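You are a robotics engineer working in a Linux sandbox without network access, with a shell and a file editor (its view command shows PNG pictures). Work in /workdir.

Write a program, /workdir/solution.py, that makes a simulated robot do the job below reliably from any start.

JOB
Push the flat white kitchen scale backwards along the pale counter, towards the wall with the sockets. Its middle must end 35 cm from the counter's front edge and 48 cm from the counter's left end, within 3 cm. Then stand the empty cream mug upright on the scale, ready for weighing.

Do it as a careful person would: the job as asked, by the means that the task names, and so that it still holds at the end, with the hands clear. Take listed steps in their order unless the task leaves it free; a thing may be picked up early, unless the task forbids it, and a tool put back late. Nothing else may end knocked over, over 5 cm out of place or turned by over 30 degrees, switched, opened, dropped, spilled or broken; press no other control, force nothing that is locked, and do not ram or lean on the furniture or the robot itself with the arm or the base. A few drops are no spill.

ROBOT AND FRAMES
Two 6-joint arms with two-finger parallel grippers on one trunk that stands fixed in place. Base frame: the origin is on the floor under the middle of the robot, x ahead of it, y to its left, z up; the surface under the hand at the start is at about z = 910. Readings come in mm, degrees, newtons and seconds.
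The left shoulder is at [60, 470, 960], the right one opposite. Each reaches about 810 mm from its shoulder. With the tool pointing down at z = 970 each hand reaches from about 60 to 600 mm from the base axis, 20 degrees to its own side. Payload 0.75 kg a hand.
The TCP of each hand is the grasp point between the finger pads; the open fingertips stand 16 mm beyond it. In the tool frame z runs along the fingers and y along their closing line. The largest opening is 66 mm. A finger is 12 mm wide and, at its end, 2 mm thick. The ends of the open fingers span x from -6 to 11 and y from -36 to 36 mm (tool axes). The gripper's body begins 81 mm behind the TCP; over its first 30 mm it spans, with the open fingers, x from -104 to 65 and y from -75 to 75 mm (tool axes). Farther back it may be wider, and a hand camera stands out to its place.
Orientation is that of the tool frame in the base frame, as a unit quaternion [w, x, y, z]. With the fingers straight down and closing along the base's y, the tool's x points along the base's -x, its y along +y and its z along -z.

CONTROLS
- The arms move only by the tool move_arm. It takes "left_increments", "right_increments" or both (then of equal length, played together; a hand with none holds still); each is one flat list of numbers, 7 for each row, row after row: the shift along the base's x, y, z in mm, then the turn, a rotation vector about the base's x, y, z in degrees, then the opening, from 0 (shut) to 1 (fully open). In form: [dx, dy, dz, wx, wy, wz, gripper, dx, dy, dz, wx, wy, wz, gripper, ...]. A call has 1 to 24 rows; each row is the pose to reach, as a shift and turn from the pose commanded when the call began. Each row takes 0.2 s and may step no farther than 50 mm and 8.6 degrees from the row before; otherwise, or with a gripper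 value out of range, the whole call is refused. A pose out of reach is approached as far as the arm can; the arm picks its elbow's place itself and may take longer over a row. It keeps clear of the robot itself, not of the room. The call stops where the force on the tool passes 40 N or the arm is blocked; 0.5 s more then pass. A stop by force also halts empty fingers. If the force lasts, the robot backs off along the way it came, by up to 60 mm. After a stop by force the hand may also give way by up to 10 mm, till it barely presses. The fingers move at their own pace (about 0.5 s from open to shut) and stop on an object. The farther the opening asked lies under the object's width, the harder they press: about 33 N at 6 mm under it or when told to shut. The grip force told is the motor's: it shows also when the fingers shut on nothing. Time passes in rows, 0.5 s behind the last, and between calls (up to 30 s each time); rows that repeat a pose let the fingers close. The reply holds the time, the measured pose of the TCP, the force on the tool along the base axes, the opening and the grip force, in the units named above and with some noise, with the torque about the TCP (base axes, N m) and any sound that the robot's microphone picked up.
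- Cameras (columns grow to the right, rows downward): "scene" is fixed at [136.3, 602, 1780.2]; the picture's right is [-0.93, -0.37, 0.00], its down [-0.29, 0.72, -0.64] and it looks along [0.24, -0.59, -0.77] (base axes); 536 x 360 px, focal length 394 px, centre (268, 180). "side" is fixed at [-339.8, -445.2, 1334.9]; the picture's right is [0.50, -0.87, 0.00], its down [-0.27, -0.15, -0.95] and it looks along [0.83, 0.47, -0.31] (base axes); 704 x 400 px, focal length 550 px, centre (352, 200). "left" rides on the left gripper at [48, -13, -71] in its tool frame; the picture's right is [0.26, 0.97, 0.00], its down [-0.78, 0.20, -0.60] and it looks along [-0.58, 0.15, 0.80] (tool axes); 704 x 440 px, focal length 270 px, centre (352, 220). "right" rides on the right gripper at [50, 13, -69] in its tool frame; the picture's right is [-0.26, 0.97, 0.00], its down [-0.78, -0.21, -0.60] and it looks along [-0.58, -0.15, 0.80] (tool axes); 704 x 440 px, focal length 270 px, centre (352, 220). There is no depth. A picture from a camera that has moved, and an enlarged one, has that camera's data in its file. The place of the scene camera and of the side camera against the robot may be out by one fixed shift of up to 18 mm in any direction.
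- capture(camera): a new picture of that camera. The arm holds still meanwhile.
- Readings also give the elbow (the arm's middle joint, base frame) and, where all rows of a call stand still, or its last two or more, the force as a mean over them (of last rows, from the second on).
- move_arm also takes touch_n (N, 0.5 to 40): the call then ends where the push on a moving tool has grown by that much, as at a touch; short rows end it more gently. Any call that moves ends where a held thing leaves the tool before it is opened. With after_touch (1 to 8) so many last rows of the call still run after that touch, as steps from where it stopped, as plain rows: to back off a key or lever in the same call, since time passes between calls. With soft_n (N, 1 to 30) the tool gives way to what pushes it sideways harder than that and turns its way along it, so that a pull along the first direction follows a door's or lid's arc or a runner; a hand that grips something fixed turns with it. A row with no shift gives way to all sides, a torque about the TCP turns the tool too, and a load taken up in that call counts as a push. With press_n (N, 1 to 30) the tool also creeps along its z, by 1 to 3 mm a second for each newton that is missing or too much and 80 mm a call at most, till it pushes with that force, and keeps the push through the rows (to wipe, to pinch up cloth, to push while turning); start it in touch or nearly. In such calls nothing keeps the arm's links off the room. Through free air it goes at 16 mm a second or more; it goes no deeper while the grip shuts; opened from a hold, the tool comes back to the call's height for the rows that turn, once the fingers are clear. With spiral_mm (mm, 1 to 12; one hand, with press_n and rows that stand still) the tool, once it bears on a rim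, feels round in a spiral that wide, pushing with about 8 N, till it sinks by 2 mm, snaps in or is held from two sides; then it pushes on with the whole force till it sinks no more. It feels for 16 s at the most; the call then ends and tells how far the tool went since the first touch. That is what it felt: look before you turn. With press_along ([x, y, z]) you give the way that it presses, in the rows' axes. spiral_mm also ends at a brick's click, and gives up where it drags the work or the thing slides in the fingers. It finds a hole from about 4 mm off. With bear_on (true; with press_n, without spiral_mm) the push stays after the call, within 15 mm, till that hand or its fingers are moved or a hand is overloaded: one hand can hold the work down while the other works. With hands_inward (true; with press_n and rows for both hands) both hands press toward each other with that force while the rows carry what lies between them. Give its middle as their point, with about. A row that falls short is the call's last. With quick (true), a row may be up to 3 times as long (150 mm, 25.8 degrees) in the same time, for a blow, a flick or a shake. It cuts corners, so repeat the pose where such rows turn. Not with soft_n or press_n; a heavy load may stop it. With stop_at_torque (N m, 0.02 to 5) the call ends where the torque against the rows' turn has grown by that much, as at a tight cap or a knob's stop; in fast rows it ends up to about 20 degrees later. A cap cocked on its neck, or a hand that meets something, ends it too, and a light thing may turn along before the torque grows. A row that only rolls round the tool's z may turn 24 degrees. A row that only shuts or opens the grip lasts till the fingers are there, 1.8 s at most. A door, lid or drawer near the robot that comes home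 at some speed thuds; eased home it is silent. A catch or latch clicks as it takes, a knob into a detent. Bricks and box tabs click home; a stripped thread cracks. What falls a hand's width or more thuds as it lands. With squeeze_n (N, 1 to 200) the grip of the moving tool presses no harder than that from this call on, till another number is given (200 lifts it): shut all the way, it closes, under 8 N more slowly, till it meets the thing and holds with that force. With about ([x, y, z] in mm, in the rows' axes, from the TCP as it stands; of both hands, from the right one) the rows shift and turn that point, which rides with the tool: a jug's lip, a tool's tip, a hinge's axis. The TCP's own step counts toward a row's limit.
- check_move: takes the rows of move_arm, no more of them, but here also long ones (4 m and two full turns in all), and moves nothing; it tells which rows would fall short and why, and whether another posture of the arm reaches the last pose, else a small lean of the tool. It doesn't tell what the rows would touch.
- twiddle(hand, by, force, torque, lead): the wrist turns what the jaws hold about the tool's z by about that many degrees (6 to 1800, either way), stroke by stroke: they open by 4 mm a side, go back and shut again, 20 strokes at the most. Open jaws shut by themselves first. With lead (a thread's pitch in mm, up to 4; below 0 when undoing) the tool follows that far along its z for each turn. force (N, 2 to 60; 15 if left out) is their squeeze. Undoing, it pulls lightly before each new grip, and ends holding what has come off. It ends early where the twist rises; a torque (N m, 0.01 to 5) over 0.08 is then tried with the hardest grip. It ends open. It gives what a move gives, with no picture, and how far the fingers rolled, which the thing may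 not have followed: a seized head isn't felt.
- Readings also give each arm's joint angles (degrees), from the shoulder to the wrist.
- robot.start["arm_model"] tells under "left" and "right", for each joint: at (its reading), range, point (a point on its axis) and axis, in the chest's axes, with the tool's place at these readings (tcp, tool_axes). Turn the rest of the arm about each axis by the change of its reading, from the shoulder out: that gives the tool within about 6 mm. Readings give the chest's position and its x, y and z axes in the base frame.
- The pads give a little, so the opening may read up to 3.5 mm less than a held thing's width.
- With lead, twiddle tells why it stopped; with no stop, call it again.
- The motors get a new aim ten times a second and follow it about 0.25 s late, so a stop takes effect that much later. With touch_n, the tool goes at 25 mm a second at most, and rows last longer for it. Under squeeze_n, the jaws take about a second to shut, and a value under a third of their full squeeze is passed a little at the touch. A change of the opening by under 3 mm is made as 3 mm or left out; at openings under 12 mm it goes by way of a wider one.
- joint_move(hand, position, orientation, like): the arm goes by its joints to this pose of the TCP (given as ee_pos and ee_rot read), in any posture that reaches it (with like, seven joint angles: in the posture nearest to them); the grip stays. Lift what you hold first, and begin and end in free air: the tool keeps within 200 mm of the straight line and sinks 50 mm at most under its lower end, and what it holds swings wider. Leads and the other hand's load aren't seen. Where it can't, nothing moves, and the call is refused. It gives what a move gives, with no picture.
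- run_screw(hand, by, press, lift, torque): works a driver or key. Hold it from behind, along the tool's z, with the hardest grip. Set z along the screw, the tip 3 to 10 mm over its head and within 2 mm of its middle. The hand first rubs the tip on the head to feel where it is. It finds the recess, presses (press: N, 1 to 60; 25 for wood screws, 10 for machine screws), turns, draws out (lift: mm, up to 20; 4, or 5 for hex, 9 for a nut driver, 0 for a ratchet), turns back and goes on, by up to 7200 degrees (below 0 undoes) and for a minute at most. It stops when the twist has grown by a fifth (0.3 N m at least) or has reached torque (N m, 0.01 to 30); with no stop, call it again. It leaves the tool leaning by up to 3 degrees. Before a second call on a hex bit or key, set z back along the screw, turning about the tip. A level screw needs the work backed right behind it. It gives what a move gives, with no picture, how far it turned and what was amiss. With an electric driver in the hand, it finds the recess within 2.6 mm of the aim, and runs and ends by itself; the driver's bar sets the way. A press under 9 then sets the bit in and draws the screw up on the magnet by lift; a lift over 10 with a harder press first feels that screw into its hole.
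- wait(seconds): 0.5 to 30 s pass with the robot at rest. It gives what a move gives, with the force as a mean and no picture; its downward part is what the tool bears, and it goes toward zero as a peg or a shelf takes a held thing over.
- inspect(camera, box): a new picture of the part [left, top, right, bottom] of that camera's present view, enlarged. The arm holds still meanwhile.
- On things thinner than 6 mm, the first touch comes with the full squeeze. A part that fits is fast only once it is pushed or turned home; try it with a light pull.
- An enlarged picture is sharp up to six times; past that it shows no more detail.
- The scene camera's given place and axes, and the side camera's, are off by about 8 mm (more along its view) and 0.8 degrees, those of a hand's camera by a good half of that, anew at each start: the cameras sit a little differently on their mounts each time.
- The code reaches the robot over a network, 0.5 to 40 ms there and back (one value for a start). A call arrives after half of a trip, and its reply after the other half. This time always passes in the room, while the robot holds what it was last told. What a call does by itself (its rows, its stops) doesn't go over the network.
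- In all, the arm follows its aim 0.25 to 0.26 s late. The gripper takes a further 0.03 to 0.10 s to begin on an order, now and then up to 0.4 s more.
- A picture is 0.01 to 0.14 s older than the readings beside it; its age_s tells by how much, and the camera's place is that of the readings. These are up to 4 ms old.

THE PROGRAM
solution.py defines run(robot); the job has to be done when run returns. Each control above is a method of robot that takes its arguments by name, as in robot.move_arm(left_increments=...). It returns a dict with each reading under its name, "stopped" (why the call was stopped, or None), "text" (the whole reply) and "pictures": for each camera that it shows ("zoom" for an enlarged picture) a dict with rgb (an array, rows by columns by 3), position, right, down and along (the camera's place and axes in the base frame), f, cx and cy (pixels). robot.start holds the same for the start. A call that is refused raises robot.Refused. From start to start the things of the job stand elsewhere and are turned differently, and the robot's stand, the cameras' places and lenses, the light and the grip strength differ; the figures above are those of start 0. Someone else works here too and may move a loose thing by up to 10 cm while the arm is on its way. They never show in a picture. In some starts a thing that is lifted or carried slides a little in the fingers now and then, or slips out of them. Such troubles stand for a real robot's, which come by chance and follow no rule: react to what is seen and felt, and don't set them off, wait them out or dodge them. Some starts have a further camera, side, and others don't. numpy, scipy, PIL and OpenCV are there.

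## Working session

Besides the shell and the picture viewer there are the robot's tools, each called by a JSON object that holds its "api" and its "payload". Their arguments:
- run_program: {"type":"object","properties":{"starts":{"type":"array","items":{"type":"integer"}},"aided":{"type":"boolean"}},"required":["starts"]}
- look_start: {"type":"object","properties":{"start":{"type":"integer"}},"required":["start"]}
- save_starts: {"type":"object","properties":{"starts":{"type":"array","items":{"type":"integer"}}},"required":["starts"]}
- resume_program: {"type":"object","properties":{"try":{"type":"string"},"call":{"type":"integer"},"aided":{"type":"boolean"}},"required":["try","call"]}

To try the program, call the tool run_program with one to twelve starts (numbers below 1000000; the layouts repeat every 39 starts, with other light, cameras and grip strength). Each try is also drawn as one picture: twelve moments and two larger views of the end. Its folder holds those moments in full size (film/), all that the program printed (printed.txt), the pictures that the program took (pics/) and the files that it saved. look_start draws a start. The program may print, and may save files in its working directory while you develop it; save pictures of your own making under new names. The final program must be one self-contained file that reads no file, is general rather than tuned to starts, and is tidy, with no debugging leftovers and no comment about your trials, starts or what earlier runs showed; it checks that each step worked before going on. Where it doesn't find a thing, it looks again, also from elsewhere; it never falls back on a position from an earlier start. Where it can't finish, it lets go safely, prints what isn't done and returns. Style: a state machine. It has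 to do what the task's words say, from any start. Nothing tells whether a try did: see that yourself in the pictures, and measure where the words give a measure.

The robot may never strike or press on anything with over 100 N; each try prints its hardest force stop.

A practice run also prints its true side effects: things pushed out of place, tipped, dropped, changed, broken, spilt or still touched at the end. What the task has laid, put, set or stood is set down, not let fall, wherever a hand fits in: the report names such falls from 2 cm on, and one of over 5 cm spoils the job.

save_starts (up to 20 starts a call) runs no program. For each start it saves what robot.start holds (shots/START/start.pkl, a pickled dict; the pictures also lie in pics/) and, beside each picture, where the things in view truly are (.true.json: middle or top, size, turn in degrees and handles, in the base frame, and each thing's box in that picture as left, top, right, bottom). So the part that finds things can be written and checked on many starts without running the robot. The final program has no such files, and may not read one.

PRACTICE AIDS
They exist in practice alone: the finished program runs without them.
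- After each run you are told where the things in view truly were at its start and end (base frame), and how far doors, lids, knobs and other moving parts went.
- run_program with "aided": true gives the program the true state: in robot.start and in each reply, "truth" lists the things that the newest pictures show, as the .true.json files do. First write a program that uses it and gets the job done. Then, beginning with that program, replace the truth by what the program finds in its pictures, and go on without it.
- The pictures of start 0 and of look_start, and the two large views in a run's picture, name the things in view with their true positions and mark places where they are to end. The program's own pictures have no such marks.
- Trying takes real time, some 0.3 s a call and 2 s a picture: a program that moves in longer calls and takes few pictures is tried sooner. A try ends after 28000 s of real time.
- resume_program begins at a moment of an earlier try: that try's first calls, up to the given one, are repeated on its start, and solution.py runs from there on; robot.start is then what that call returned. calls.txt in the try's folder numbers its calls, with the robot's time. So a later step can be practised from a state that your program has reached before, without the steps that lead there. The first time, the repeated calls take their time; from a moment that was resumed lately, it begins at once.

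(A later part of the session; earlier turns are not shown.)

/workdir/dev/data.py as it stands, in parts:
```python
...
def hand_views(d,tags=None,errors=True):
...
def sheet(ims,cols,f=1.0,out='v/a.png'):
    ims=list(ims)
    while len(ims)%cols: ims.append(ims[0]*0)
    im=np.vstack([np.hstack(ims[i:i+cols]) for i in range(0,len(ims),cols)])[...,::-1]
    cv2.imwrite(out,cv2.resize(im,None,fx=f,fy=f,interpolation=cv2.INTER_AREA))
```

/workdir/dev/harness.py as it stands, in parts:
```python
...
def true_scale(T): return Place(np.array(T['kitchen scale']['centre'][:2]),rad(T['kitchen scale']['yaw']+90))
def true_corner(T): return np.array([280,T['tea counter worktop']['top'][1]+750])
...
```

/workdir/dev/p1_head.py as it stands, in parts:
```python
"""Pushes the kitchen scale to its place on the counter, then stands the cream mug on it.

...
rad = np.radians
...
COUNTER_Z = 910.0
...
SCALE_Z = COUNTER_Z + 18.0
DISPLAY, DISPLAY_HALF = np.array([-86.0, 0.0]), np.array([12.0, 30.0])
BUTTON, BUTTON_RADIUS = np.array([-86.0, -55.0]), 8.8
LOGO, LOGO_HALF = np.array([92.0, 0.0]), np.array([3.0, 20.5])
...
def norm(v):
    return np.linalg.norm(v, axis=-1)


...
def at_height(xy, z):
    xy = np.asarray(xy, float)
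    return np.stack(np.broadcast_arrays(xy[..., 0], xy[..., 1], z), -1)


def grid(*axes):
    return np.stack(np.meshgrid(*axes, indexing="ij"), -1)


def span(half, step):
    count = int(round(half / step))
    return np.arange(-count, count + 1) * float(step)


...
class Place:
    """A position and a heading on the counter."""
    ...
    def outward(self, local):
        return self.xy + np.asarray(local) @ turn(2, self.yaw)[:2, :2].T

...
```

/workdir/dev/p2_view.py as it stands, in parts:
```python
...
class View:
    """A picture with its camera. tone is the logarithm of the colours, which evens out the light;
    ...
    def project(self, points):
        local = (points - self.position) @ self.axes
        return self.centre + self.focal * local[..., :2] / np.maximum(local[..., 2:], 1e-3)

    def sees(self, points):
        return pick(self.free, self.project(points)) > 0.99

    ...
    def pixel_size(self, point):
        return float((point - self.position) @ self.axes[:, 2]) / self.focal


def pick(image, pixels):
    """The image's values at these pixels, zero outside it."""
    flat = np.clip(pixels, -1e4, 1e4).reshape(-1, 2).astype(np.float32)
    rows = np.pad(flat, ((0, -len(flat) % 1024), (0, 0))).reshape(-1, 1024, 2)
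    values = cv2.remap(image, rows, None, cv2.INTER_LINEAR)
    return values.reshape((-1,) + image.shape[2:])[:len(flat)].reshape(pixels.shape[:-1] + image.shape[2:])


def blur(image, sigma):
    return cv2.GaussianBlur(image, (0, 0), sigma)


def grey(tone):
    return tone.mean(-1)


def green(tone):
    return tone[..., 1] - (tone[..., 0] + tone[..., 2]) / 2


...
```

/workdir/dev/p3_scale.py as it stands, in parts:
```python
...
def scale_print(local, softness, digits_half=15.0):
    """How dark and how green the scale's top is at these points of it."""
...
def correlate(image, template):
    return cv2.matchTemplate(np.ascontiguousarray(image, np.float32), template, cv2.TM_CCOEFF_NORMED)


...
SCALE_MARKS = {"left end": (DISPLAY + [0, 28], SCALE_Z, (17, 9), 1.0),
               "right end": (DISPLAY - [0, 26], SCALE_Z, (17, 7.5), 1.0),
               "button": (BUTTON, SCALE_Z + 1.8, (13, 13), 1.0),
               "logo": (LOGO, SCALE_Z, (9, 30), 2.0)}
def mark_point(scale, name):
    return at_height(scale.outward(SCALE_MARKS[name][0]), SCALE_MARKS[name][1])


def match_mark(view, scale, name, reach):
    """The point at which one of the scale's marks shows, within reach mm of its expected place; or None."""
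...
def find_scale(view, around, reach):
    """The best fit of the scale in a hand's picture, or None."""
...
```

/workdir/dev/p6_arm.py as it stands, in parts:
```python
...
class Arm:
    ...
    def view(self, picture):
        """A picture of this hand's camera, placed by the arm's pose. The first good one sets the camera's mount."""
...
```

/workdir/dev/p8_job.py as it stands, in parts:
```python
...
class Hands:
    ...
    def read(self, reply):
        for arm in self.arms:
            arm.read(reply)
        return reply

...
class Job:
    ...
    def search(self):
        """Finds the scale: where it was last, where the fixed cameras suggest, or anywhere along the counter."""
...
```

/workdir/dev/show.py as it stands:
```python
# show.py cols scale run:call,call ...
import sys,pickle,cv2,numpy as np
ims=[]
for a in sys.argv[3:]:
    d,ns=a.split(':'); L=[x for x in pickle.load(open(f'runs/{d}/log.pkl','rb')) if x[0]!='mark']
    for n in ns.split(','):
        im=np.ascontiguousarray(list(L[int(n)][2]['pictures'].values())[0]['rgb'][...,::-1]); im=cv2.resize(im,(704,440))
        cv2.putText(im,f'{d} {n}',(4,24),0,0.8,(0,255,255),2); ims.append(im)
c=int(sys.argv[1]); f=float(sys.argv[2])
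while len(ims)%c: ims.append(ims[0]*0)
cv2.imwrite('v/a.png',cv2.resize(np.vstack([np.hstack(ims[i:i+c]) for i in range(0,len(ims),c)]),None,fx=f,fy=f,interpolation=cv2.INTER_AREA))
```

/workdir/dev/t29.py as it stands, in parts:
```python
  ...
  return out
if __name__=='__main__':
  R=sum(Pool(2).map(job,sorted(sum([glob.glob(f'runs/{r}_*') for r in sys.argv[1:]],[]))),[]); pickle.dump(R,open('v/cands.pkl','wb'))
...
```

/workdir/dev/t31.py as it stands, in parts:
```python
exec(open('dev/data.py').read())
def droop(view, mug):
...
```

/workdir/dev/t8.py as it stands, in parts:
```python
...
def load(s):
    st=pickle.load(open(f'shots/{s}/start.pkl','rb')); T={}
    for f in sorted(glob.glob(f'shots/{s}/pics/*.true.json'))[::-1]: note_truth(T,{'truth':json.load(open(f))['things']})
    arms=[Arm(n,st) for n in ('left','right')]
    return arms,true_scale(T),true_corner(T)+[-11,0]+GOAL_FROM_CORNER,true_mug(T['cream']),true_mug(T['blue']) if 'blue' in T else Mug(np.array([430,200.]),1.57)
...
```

```bash
cd /workdir && cat > dev/t37.py <<'EOF'
import sys,re,glob,numpy as np
for f in sorted(sum([glob.glob(f'runs/{r}_*/trace.txt') for r in sys.argv[1:]],[])):
    L=re.sub(r'\[ +','[',open(f).read()).split('\n'); st=None; seq=[]
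    for l in L:
        if l.startswith('#'):
            if st=='SHOVE' and len(seq)>5: print(f.split('/')[1][:12].ljust(12),head,' '.join(seq[4:-2]))
            st=l.split()[2]; seq=[]
            m=re.search(r'PUSH (\w)\w+ hold(\S+) tilt(\d+)',l)
            if m: head=f'{m.group(1)} h{m.group(2)} t{m.group(3)}'.ljust(11)
        elif st=='SHOVE':
            m=re.search(r' F\[(.*?)\]',l)
            if m:
                F=np.array(m.group(1).split(),float); seq.append('STOP' if 'STOP' in l else f'{np.hypot(*F[:2]):.0f}/{F[2]:.0f}')
EOF
python3 dev/t37.py 011 012 013 | sort -k4,4 -k3,3 | cut -c1-110; python3 dev/show.py 2 0.7 013_start43:13,15,17 013_start42:80
```

```text
011_start11  r h-36 t0   15/-1 26/4
012_start8   r h-30 t12  19/-3 17/-1 17/-2 23/-4 24/-2 23/0
011_start11  r h0 t12    19/4 19/3 23/2 27/4
011_start14  l h0 t12    19/0 20/0 22/1 21/-2 24/-2
011_start7   r h0 t12    22/-2 21/-3
011_start7   r h0 t12    23/-2 24/-3
012_start10  r h0 t12    16/3 17/2 18/2 19/0 19/1 20/2 18/2 24/1
012_start13  r h0 t12    19/0 20/-3 22/-1
012_start2   r h0 t12    22/-1 22/-2 23/-2 25/-2
012_start4   r h0 t12    STOP 18/2 18/0 19/-0 23/-0 16/0
012_start5   r h0 t12    16/3 15/2 18/1
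012_start8   r h0 t12    22/2 22/-1 26/-2 28/-0
012_start9   r h0 t12    17/3 19/2
013_start43  r h0 t12    19/0 19/2
013_start57  r h0 t12    19/0 20/0
011_start3   r h30 t12   15/-0 15/0 16/-1 16/-1 18/-1 19/1 20/-1
012_start19  r h30 t12   21/-3 22/-2 23/-3
012_start5   r h30 t12   16/2 15/0 15/-2 16/-2
012_start5   r h30 t12   18/-2 20/-2 23/-2
012_start6   r h30 t12   19/2 19/-1 18/-2 20/-4 21/-4 23/-4 24/-4
012_start9   r h30 t12   15/-2 15/-0 14/-2 16/-4 17/-3 18/-3
012_start9   r h30 t12   22/-2
013_start43  r h30 t12   13/-3 14/-3
013_start43  r h30 t12   16/1 15/3 17/3 17/-0
013_start43  r h30 t12   18/-2 20/-2 21/-2
013_start45  r h30 t12   16/1 16/-1 16/-1 18/-4 18/-3 19/-3 20/-4
013_start55  r h30 t12   16/-0 16/-1 15/2 18/-1 19/0 21/-2
013_start57  r h30 t12   15/-3 13/-3 14/-2 16/-2 17/-4 18/-3 20/-4
012_start7   r h36 t12   17/0 17/2 19/0 18/-1 22/0 23/0 26/-1 26/-1
013_start42  r h42 t12   18/-0 20/-2 21/-2
013_start42  r h48 t12   21/-3 22/-1 21/-2
013_start45  r h48 t12   STOP 25/-5
013_start55  r h48 t12   20/-3 22/-4 22/-3
011_start7   r h54 t12   16/-1 16/-3 17/-3 18/-4 19/-3 20/-4
012_start15  r h54 t12   STOP STOP STOP
013_start42  r h54 t12   STOP STOP STOP
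013_start46  r h54 t12   19/3 STOP 17/-1 19/-3 20/-2 22/-4
012_start19  r h60 t12   16/1 17/1 20/5 20/4 21/6 22/6 24/5
011_start1   r h0 t18    22/-1 25/-3 26/-5
011_start3   r h0 t18    20/-2 21/-2 24/-4
013_start40  r h0 t18    24/-1 24/-3 26/-3
013_start46  r h0 t18    23/-2 25/-2 27/-4
013_start50  r h0 t18    18/-1 18/-0 21/-3 22/-2
013_start52  r h0 t18    19/-2 22/-3 23/-3 25/-3
013_start57  r h0 t18    21/-2
013_start53  r h54 t18   17/-1 17/-2 19/-2 19/-3 22/-3 24/-4
012_start13  l h-60 t24  26/-4 28/-5 34/-6
013_start53  l h0 t24    22/-2 24/-3 27/-4 30/-5
013_start56  l h0 t24    25/-4 28/-4
012_start2   l h-48 t30  19/-1 21/-5 23/-6 27/-4 29/-5
013_start52  l h-48 t30  23/-4 24/-4 26/-4 33/-5
011_start1   l h-60 t30  22/-4 24/-4 25/-6 29/-6 33/-6 STOP STOP STOP
013_start40  l h-60 t30  22/-3 24/-5 25/-4 30/-6 37/-7
012_start13  r h-30 t36  31/-3 31/-2
011_start14  r h30 t36   19/-2 20/-3 22/-4 25/-3 28/-4
011_start17  r h30 t36   24/-1 26/-3 18/-2
013_start56  r h30 t36   22/-2 24/-1 28/-4
013_start56  l h-60 t6   23/-0 25/0 28/-1
013_start42  r h36 t6    17/1 STOP STOP STOP
012_start15  r h42 t6    18/-0 19/-1 21/-2 22/-2 23/-2 23/-2 27/-3
012_start12  r h54 t6    16/5 18/5 18/7 19/8 STOP 18/-0 20/-1 20/-2 24/-1
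```

View /workdir/v/a.png

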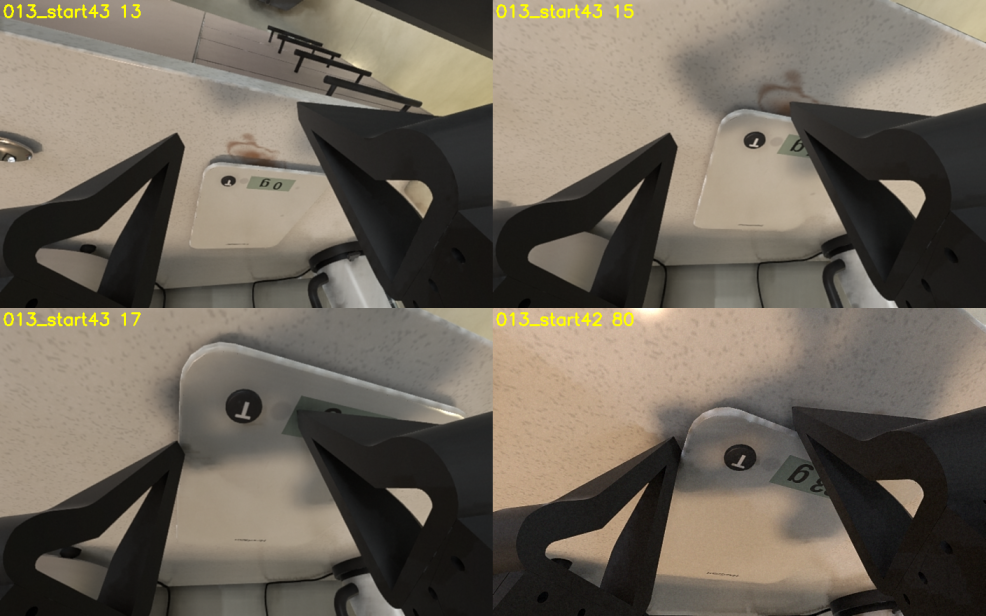

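```bash
cd /workdir && cat > dev/t38.py <<'EOF'
exec(open('dev/data.py').read())
import re
def check_pics(runs):
    for d in sorted(sum([glob.glob(f'runs/{r}_*') for r in runs],[])):
        L=re.sub(r'\[ +','[',open(d+'/trace.txt').read()).split('\n'); info={}; hold=None; k=0
        for i,l in enumerate(L):
            m=re.search(r'PUSH (\w)\w+ hold(\S+) tilt(\d+)',l)
            if m: hold=f'{m.group(1)} h{m.group(2)} t{m.group(3)}'; k=-99
            if 'trust' in l: k=0
            if l.startswith('#') and 'SURVEY' in l: hold=None
            m=re.search(r'#(\d+) pic \w+ \|TS\[(.*?)\](\S+) d\[(.*?)\](\S+)',l)
            if m and hold and k>=0:
                S=Place(np.array(m.group(2).split(),float)+np.array(m.group(4).split(),float),rad(float(m.group(3))+float(m.group(5))))
                info[int(m.group(1))]=(hold,k,S,np.array(m.group(4).split(),float)); k+=1
        for tag,a,v,rgb,T in hand_views(d):
            if a.n in info: yield (d[5:],a.n,*info[a.n],v,rgb)
if __name__=='__main__':
    out=[(d,n,h,k,S,e,replace(v,tone=v.tone.astype(np.float16),free=v.free.astype(np.uint8))) for d,n,h,k,S,e,v,rgb in check_pics(['011','012','013']) if k<4]
    out=[(d,n,h,k,S.__dict__,e,v.__dict__) for d,n,h,k,S,e,v in out]
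    pickle.dump(out,open('/tmp/checks.pkl','wb')); print(len(out))
EOF
python3 dev/t38.py; cat > dev/t39.py <<'EOF'
exec(open('dev/data.py').read())
def checks():
    for d,n,h,k,S,e,v in pickle.load(open('/tmp/checks.pkl','rb')):
        v=View(**v); yield d,n,h,k,Place(**S),e,replace(v,tone=v.tone.astype(np.float32),free=v.free.astype(np.float32))
if __name__=='__main__':
  rows={}
  for d,n,h,k,S,e,v in checks():
    vis=lambda c,half: v.sees(at_height(S.outward(c+grid(span(half[0],1),span(half[1],1))),SCALE_Z)).mean()
    b=match_mark(v,S,'button',15); lg=match_mark(v,S,'logo',15)
    rows.setdefault((h,d,n-(0,2,0,0)[k] if k<2 else None) if k<2 else 0,[]).append(f'k{k} B{vis(BUTTON,(13,13))*9.9:.0f}{"+" if b is not None else "-"} D{vis(DISPLAY,DISPLAY_HALF)*9.9:.0f} L{vis(LOGO,(9,30))*9.9:.0f}{"+" if lg is not None else "-"}{" JUMP" if norm(e)>25 else ""}')
  for key in sorted(k for k in rows if k): print(key[0].ljust(11),key[1].ljust(12),' | '.join(rows[key]))
EOF
python3 dev/t39.py
```

```text
262
l h-48 t30  012_start2   k0 B0- D8 L10- | k1 B0- D8 L10+
l h-48 t30  013_start52  k0 B0- D7 L10- | k1 B0- D7 L10+
l h-60 t24  012_start13  k0 B10+ D10 L10+ | k1 B10+ D10 L9-
l h-60 t30  011_start1   k0 B10+ D10 L6- | k1 B10+ D10 L6-
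l h-60 t30  013_start40  k0 B10- D10 L2- | k1 B10+ D10 L6-
l h-60 t6   013_start56  k0 B10+ D10 L9- | k1 B10+ D10 L10+
l h0 t12    011_start14  k0 B8- D10 L10- | k1 B0- D6 L10+
l h0 t12    013_start53  k0 B2- D10 L10- | k1 B6- D10 L10- JUMP
l h0 t24    013_start53  k0 B1- D10 L10- | k1 B0- D10 L10+
l h0 t24    013_start56  k0 B3- D10 L10- | k1 B2- D10 L10+
r h-30 t12  012_start8   k0 B7- D10 L10+ | k1 B10+ D9 L4-
r h-30 t36  012_start13  k0 B0- D9 L10- | k1 B0- D8 L10-
r h-36 t0   011_start11  k0 B1- D9 L10- | k1 B1- D9 L9-
r h0 t12    011_start11  k0 B7- D10 L10+ | k1 B5- D10 L10+
r h0 t12    011_start7   k0 B9- D10 L10- | k1 B9- D10 L10-
r h0 t12    011_start7   k0 B10+ D10 L10- | k1 B9- D10 L10-
r h0 t12    012_start10  k0 B10+ D10 L10- | k1 B10+ D6 L10+
r h0 t12    012_start13  k0 B10+ D10 L10+ | k1 B9- D10 L10-
r h0 t12    012_start2   k0 B10- D10 L10+ | k1 B8- D10 L10+
r h0 t12    012_start4   k0 B3- D10 L10- | k1 B5- D10 L10+
r h0 t12    012_start5   k0 B8+ D10 L10- | k1 B8- D10 L10+
r h0 t12    012_start8   k0 B10+ D10 L10+ | k1 B9- D10 L10+
r h0 t12    012_start9   k0 B10+ D10 L10- | k1 B9- D10 L10+
r h0 t12    013_start43  k0 B10+ D10 L10- | k1 B8- D10 L10+
r h0 t12    013_start57  k0 B10+ D10 L10+ | k1 B9- D10 L10+
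r h0 t18    011_start1   k0 B9- D10 L10- | k1 B9- D10 L10+
r h0 t18    011_start3   k0 B9- D10 L10- | k1 B8- D10 L10+
r h0 t18    013_start40  k0 B9- D10 L10- | k1 B9- D10 L10+
r h0 t18    013_start46  k0 B10- D10 L10- | k1 B8- D10 L10+
r h0 t18    013_start50  k0 B9- D10 L10+ | k1 B8- D10 L10+
r h0 t18    013_start52  k0 B10+ D10 L10+ | k1 B9- D10 L10+
r h0 t18    013_start57  k0 B9- D10 L10- | k1 B9- D10 L10+
r h30 t12   011_start3   k0 B10+ D4 L10+ | k1 B3- D8 L9+
r h30 t12   012_start19  k0 B10+ D4 L10- | k1 B10+ D5 L10+
r h30 t12   012_start5   k0 B10+ D6 L10- | k1 B3- D8 L9+
r h30 t12   012_start5   k0 B10+ D7 L10- | k1 B10+ D5 L10+
r h30 t12   012_start6   k0 B10+ D7 L10- | k1 B10+ D5 L10+
r h30 t12   012_start9   k0 B10+ D7 L10- | k1 B10+ D5 L10+
r h30 t12   012_start9   k0 B10+ D6 L10- | k1 B10+ D5 L10+
r h30 t12   013_start42  k0 B10+ D5 L10- JUMP | k1 B5- D9 L10- JUMP
r h30 t12   013_start43  k0 B10+ D3 L10- JUMP | k1 B10- D4 L10- JUMP
r h30 t12   013_start43  k0 B10+ D3 L10- | k1 B10+ D4 L10+
r h30 t12   013_start43  k0 B10+ D4 L10- | k1 B10+ D4 L10+
r h30 t12   013_start45  k0 B10+ D6 L10- | k1 B1- D6 L10+
r h30 t12   013_start55  k0 B10+ D5 L10+ | k1 B10+ D4 L10+
r h30 t12   013_start57  k0 B10+ D5 L10+ | k1 B4- D9 L10+
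r h30 t36   011_start14  k0 B10+ D3 L10- | k1 B10+ D3 L10-
r h30 t36   011_start17  k0 B10+ D2 L10- | k1 B10+ D3 L10-
r h30 t36   013_start56  k0 B10- D3 L10- JUMP | k1 B10- D4 L10- JUMP
r h30 t6    012_start12  k0 B10- D5 L10- JUMP | k1 B4- D9 L10- JUMP
r h36 t12   011_start7   k0 B10+ D4 L10+ | k1 B10+ D5 L10-
r h36 t12   011_start7   k0 B10+ D5 L10- | k1 B10+ D6 L10-
r h36 t12   012_start7   k0 B10+ D6 L10+ | k1 B10+ D6 L10+
r h36 t6    013_start42  k0 B10+ D6 L10+ | k1 B10+ D5 L10+
r h36 t6    013_start45  k0 B10- D8 L10- JUMP
r h42 t0    013_start39  k0 B10- D9 L10- JUMP
r h42 t12   013_start42  k0 B10+ D8 L10+ | k1 B10+ D6 L10+
r h42 t6    012_start15  k0 B10+ D9 L10+ | k1 B10+ D8 L10+
r h48 t12   013_start42  k0 B10+ D9 L10+ | k1 B10+ D9 L10+
r h48 t12   013_start45  k0 B10+ D10 L10- | k1 B10+ D9 L10+
r h48 t12   013_start55  k0 B10+ D10 L10+ | k1 B10+ D8 L10+
r h54 t12   011_start7   k0 B10+ D10 L10- | k1 B10+ D10 L10-
r h54 t12   011_start7   k0 B10+ D10 L10- | k1 B10+ D10 L10-
r h54 t12   011_start7   k0 B10+ D10 L10- | k1 B10+ D10 L10-
r h54 t12   011_start7   k0 B10+ D10 L10- JUMP | k1 B10+ D10 L10-
r h54 t12   012_start15  k0 B10+ D10 L10- | k1 B10+ D10 L10+
r h54 t12   013_start42  k0 B10+ D10 L10+ | k1 B10+ D10 L10-
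r h54 t12   013_start46  k0 B10+ D10 L10+ | k1 B10+ D10 L10+
r h54 t18   013_start53  k0 B10+ D10 L10- | k1 B10+ D10 L9+
r h54 t6    012_start12  k0 B10+ D10 L10- | k1 B10+ D10 L10+
r h60 t12   012_start19  k0 B10+ D10 L7- | k1 B10+ D10 L7-
```

```bash
cd /workdir && cat > dev/t40.py <<'EOF'
exec(open('dev/t39.py').read().split("if __name__")[0])
def mark_scores(view, scale, name, reach, step=0.5):
    middle, height, half, smoothing = SCALE_MARKS[name]
    size = view.pixel_size(mark_point(scale, name))
    window = middle + grid(span(half[0] + reach, step), span(half[1] + reach, step))
    pixels = view.project(at_height(scale.outward(window), height))
    patch, image = middle + grid(span(half[0], step), span(half[1], step)), blur(-grey(pick(view.tone, pixels)), smoothing)
    scores = correlate(image, scale_print(patch, max(0.35, 0.55 * size), 15)[0])
    covered = (pick(view.free, pixels) < 0.99).astype(np.float32)
    scores[cv2.matchTemplate(covered, np.ones(patch.shape[:2], np.float32), cv2.TM_CCORR) > 0.5] = -1
    return scores
def disp(view,scale,reach):
    patch, offsets = grid(span(DISPLAY_HALF[0] + 5, 1), span(DISPLAY_HALF[1] + 5, 1)), grid(span(reach, 1), span(reach, 1))
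    window = DISPLAY + grid(span(DISPLAY_HALF[0] + 5 + reach, 1), span(DISPLAY_HALF[1] + 5 + reach, 1))
    pixels = view.project(at_height(scale.outward(window), SCALE_Z))
    free = (pick(view.free, pixels) > 0.99).astype(np.float32)
    tint = green(pick(blur(view.tone, 1.0), pixels)) * free
    inside = (np.abs(patch) <= DISPLAY_HALF).all(-1).astype(np.float32)
    (within, covered), (around, rim) = ([cv2.matchTemplate(image, part, cv2.TM_CCORR) for image in (tint, free)] for part in (inside, 1 - inside))
    return within / np.maximum(covered, 0.5 * inside.sum()) - around / np.maximum(rim, 1)
near=[];far=[];dn=[];df=[]
for d,n,h,k,S,e,v in checks():
    s=mark_scores(v,S,'button',110); off=norm(grid(span(110,.5),span(110,.5)))
    a,b=s[off<15].max(),s[off>25].max()
    g=disp(v,S,110); o=np.abs(grid(span(110,1),span(110,1))); c=g[o.max(-1)<15].max(); f=g[(o[...,0]>30)|(o[...,1]>60)].max()
    where=grid(span(110,1),span(110,1))[np.unravel_index(np.argmax(g),g.shape)]
    if norm(e)>25: print('JUMP',d,n,k,e,f'{a:.2f} {b:.2f} | {c:.3f} {g.max():.3f}',where)
    else:
        near.append(a); far.append(b); dn.append(c); df.append(f)
        if np.abs(where).max()>=15: print('  odd',d,n,k,h,f'{a:.2f} {c:.3f} {g.max():.3f}',where)
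print('near',np.sort(near).round(2)[::6]); print('far',np.sort(far).round(2)[-12:]*100); print((np.percentile(dn,[0,5,50,100])*1000),np.sort(df)[-10:]*1000)
print((np.sort(near)[np.sort(near)>0.5]*100).round()[:30])
EOF
python3 dev/t40.py
```

```text
  odd 011_start3 27 2 r h30 t12 0.89 0.040 0.049 [-108.  -94.]
  odd 011_start3 29 3 r h30 t12 0.90 0.056 0.082 [-51.  38.]
JUMP 011_start7 115 0 [-25.4   3.9] 0.89 0.65 | 0.061 0.061 [ 9. -5.]
JUMP 012_start12 16 0 [-53.   47.4] 0.48 0.83 | 0.005 0.047 [ 56. -37.]
JUMP 012_start12 18 1 [-77.   68.4] -1.00 0.71 | 0.008 0.063 [ 75. -66.]
  odd 012_start12 36 0 r h54 t6 0.64 0.030 0.041 [19. 10.]
  odd 012_start13 110 0 r h-30 t36 -1.00 0.060 0.061 [ 14. -16.]
  odd 012_start2 21 0 l h-48 t30 -1.00 0.059 0.060 [ 10. -16.]
  odd 012_start8 17 1 r h-30 t12 0.81 0.053 0.058 [-2. 20.]
  odd 012_start9 19 1 r h30 t12 0.83 0.055 0.058 [-88.   8.]
  odd 012_start9 29 3 r h30 t12 0.88 0.055 0.056 [-87.   5.]
JUMP 013_start39 19 0 [-0.3 65.3] 0.57 0.61 | 0.009 0.054 [  2. -56.]
JUMP 013_start42 20 0 [ 3.2 55.9] 0.67 0.70 | 0.038 0.064 [ -6. -44.]
JUMP 013_start42 22 1 [ 0.5 53.8] -1.00 0.49 | 0.013 0.047 [  0. -57.]
JUMP 013_start43 15 0 [32.2 20.5] 0.82 0.59 | 0.037 0.037 [ -1. -10.]
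JUMP 013_start43 17 1 [49.1 29.7] 0.21 0.84 | 0.000 0.015 [-48. -45.]
JUMP 013_start43 25 2 [47.1 26.7] 0.00 0.86 | 0.000 0.058 [-47. -23.]
JUMP 013_start43 27 3 [47.1 26.7] 0.34 0.81 | -0.001 0.043 [-56. -32.]
  odd 013_start43 45 0 r h30 t12 0.82 0.035 0.036 [-94.  75.]
JUMP 013_start45 17 0 [ 69.3 -25.5] 0.29 0.54 | 0.002 0.041 [-110.   -4.]
  odd 013_start45 53 0 r h30 t12 0.78 0.048 0.049 [-110.    3.]
JUMP 013_start53 24 1 [-26.6  63.4] 0.03 0.71 | 0.005 0.052 [ 27. -68.]
JUMP 013_start56 15 0 [ 26.7 -58.9] 0.37 0.47 | 0.009 0.009 [ 7. -9.]
JUMP 013_start56 17 1 [ 39.7 -88.9] 0.29 0.60 | 0.002 0.027 [-30.  32.]
JUMP 013_start56 24 2 [ 39.7 -88.9] 0.28 0.53 | 0.004 0.014 [-45.  89.]
JUMP 013_start56 26 3 [ 39.7 -88.9] 0.27 0.55 | 0.000 0.038 [-34.  21.]
near [-1.  -1.  -1.  -1.  -1.  -1.  -1.  -0.   0.2  0.2  0.3  0.3  0.3  0.3  0.4  0.5  0.6  0.7  0.8  0.8  0.8  0.8  0.8  0.8  0.8  0.8  0.8  0.8  0.8  0.8  0.9  0.9  0.9  0.9  0.9  0.9  0.9  0.9  0.9
  0.9  0.9]
far [75. 75. 75. 75. 75. 76. 77. 79. 81. 82. 84. 84.]
[30.  42.6 60.  75.1] [49.4 50.3 52.  52.1 52.6 55.5 57.8 58.9 60.  81.6]
[52. 53. 54. 54. 56. 57. 58. 58. 61. 64. 65. 72. 72. 72. 73. 73. 74. 74. 75. 75. 75. 76. 76. 76. 76. 76. 77. 77. 77. 77.]
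```

```bash
cd /workdir && cat > dev/t41.py <<'EOF'
exec(open('dev/data.py').read())
out=[]
for d in sorted(glob.glob('runs/01[123]_*')):
    got=set()
    for tag,a,v,rgb,T in hand_views(d,('search','survey')):
        if tag in got or 'kitchen scale' not in T: continue
        S=true_scale(T); fit=find_scale(v,S.xy,(100,100))
        if not fit: continue
        got.add(tag); w,P,_=fit
        out.append((d[5:],tag,P.__dict__,S.__dict__,true_corner(T),replace(w,tone=w.tone.astype(np.float16),free=w.free.astype(np.uint8)).__dict__))
        if len(got)==2: break
pickle.dump(out,open('/tmp/litter.pkl','wb')); print(len(out))
EOF
python3 dev/t41.py; cat > dev/t42.py <<'EOF'
exec(open('dev/data.py').read())
def items():
    for d,tag,P,S,C,v in pickle.load(open('/tmp/litter.pkl','rb')):
        v=View(**v); yield d,tag,Place(**P),Place(**S),C,replace(v,tone=v.tone.astype(np.float32),free=v.free.astype(np.float32))
if __name__=='__main__':
    ims=[]
    for d,tag,P,S,C,v in items():
        if tag!=sys.argv[1]: continue
        cells=P.outward(grid(-span(170,2),-span(220,2))); px=v.project(at_height(cells,COUNTER_Z+4))
        im=np.clip((np.exp(pick(v.tone,px))-10)*(0.3+0.7*pick(v.free,px))[...,None],0,255).astype(np.uint8)
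        cv2.putText(im,d[2:],(2,12),0,0.45,(255,255,0),1); ims.append(im)
    sheet(ims,6,1.0)
EOF
python3 dev/t42.py search
```

```text
60
```

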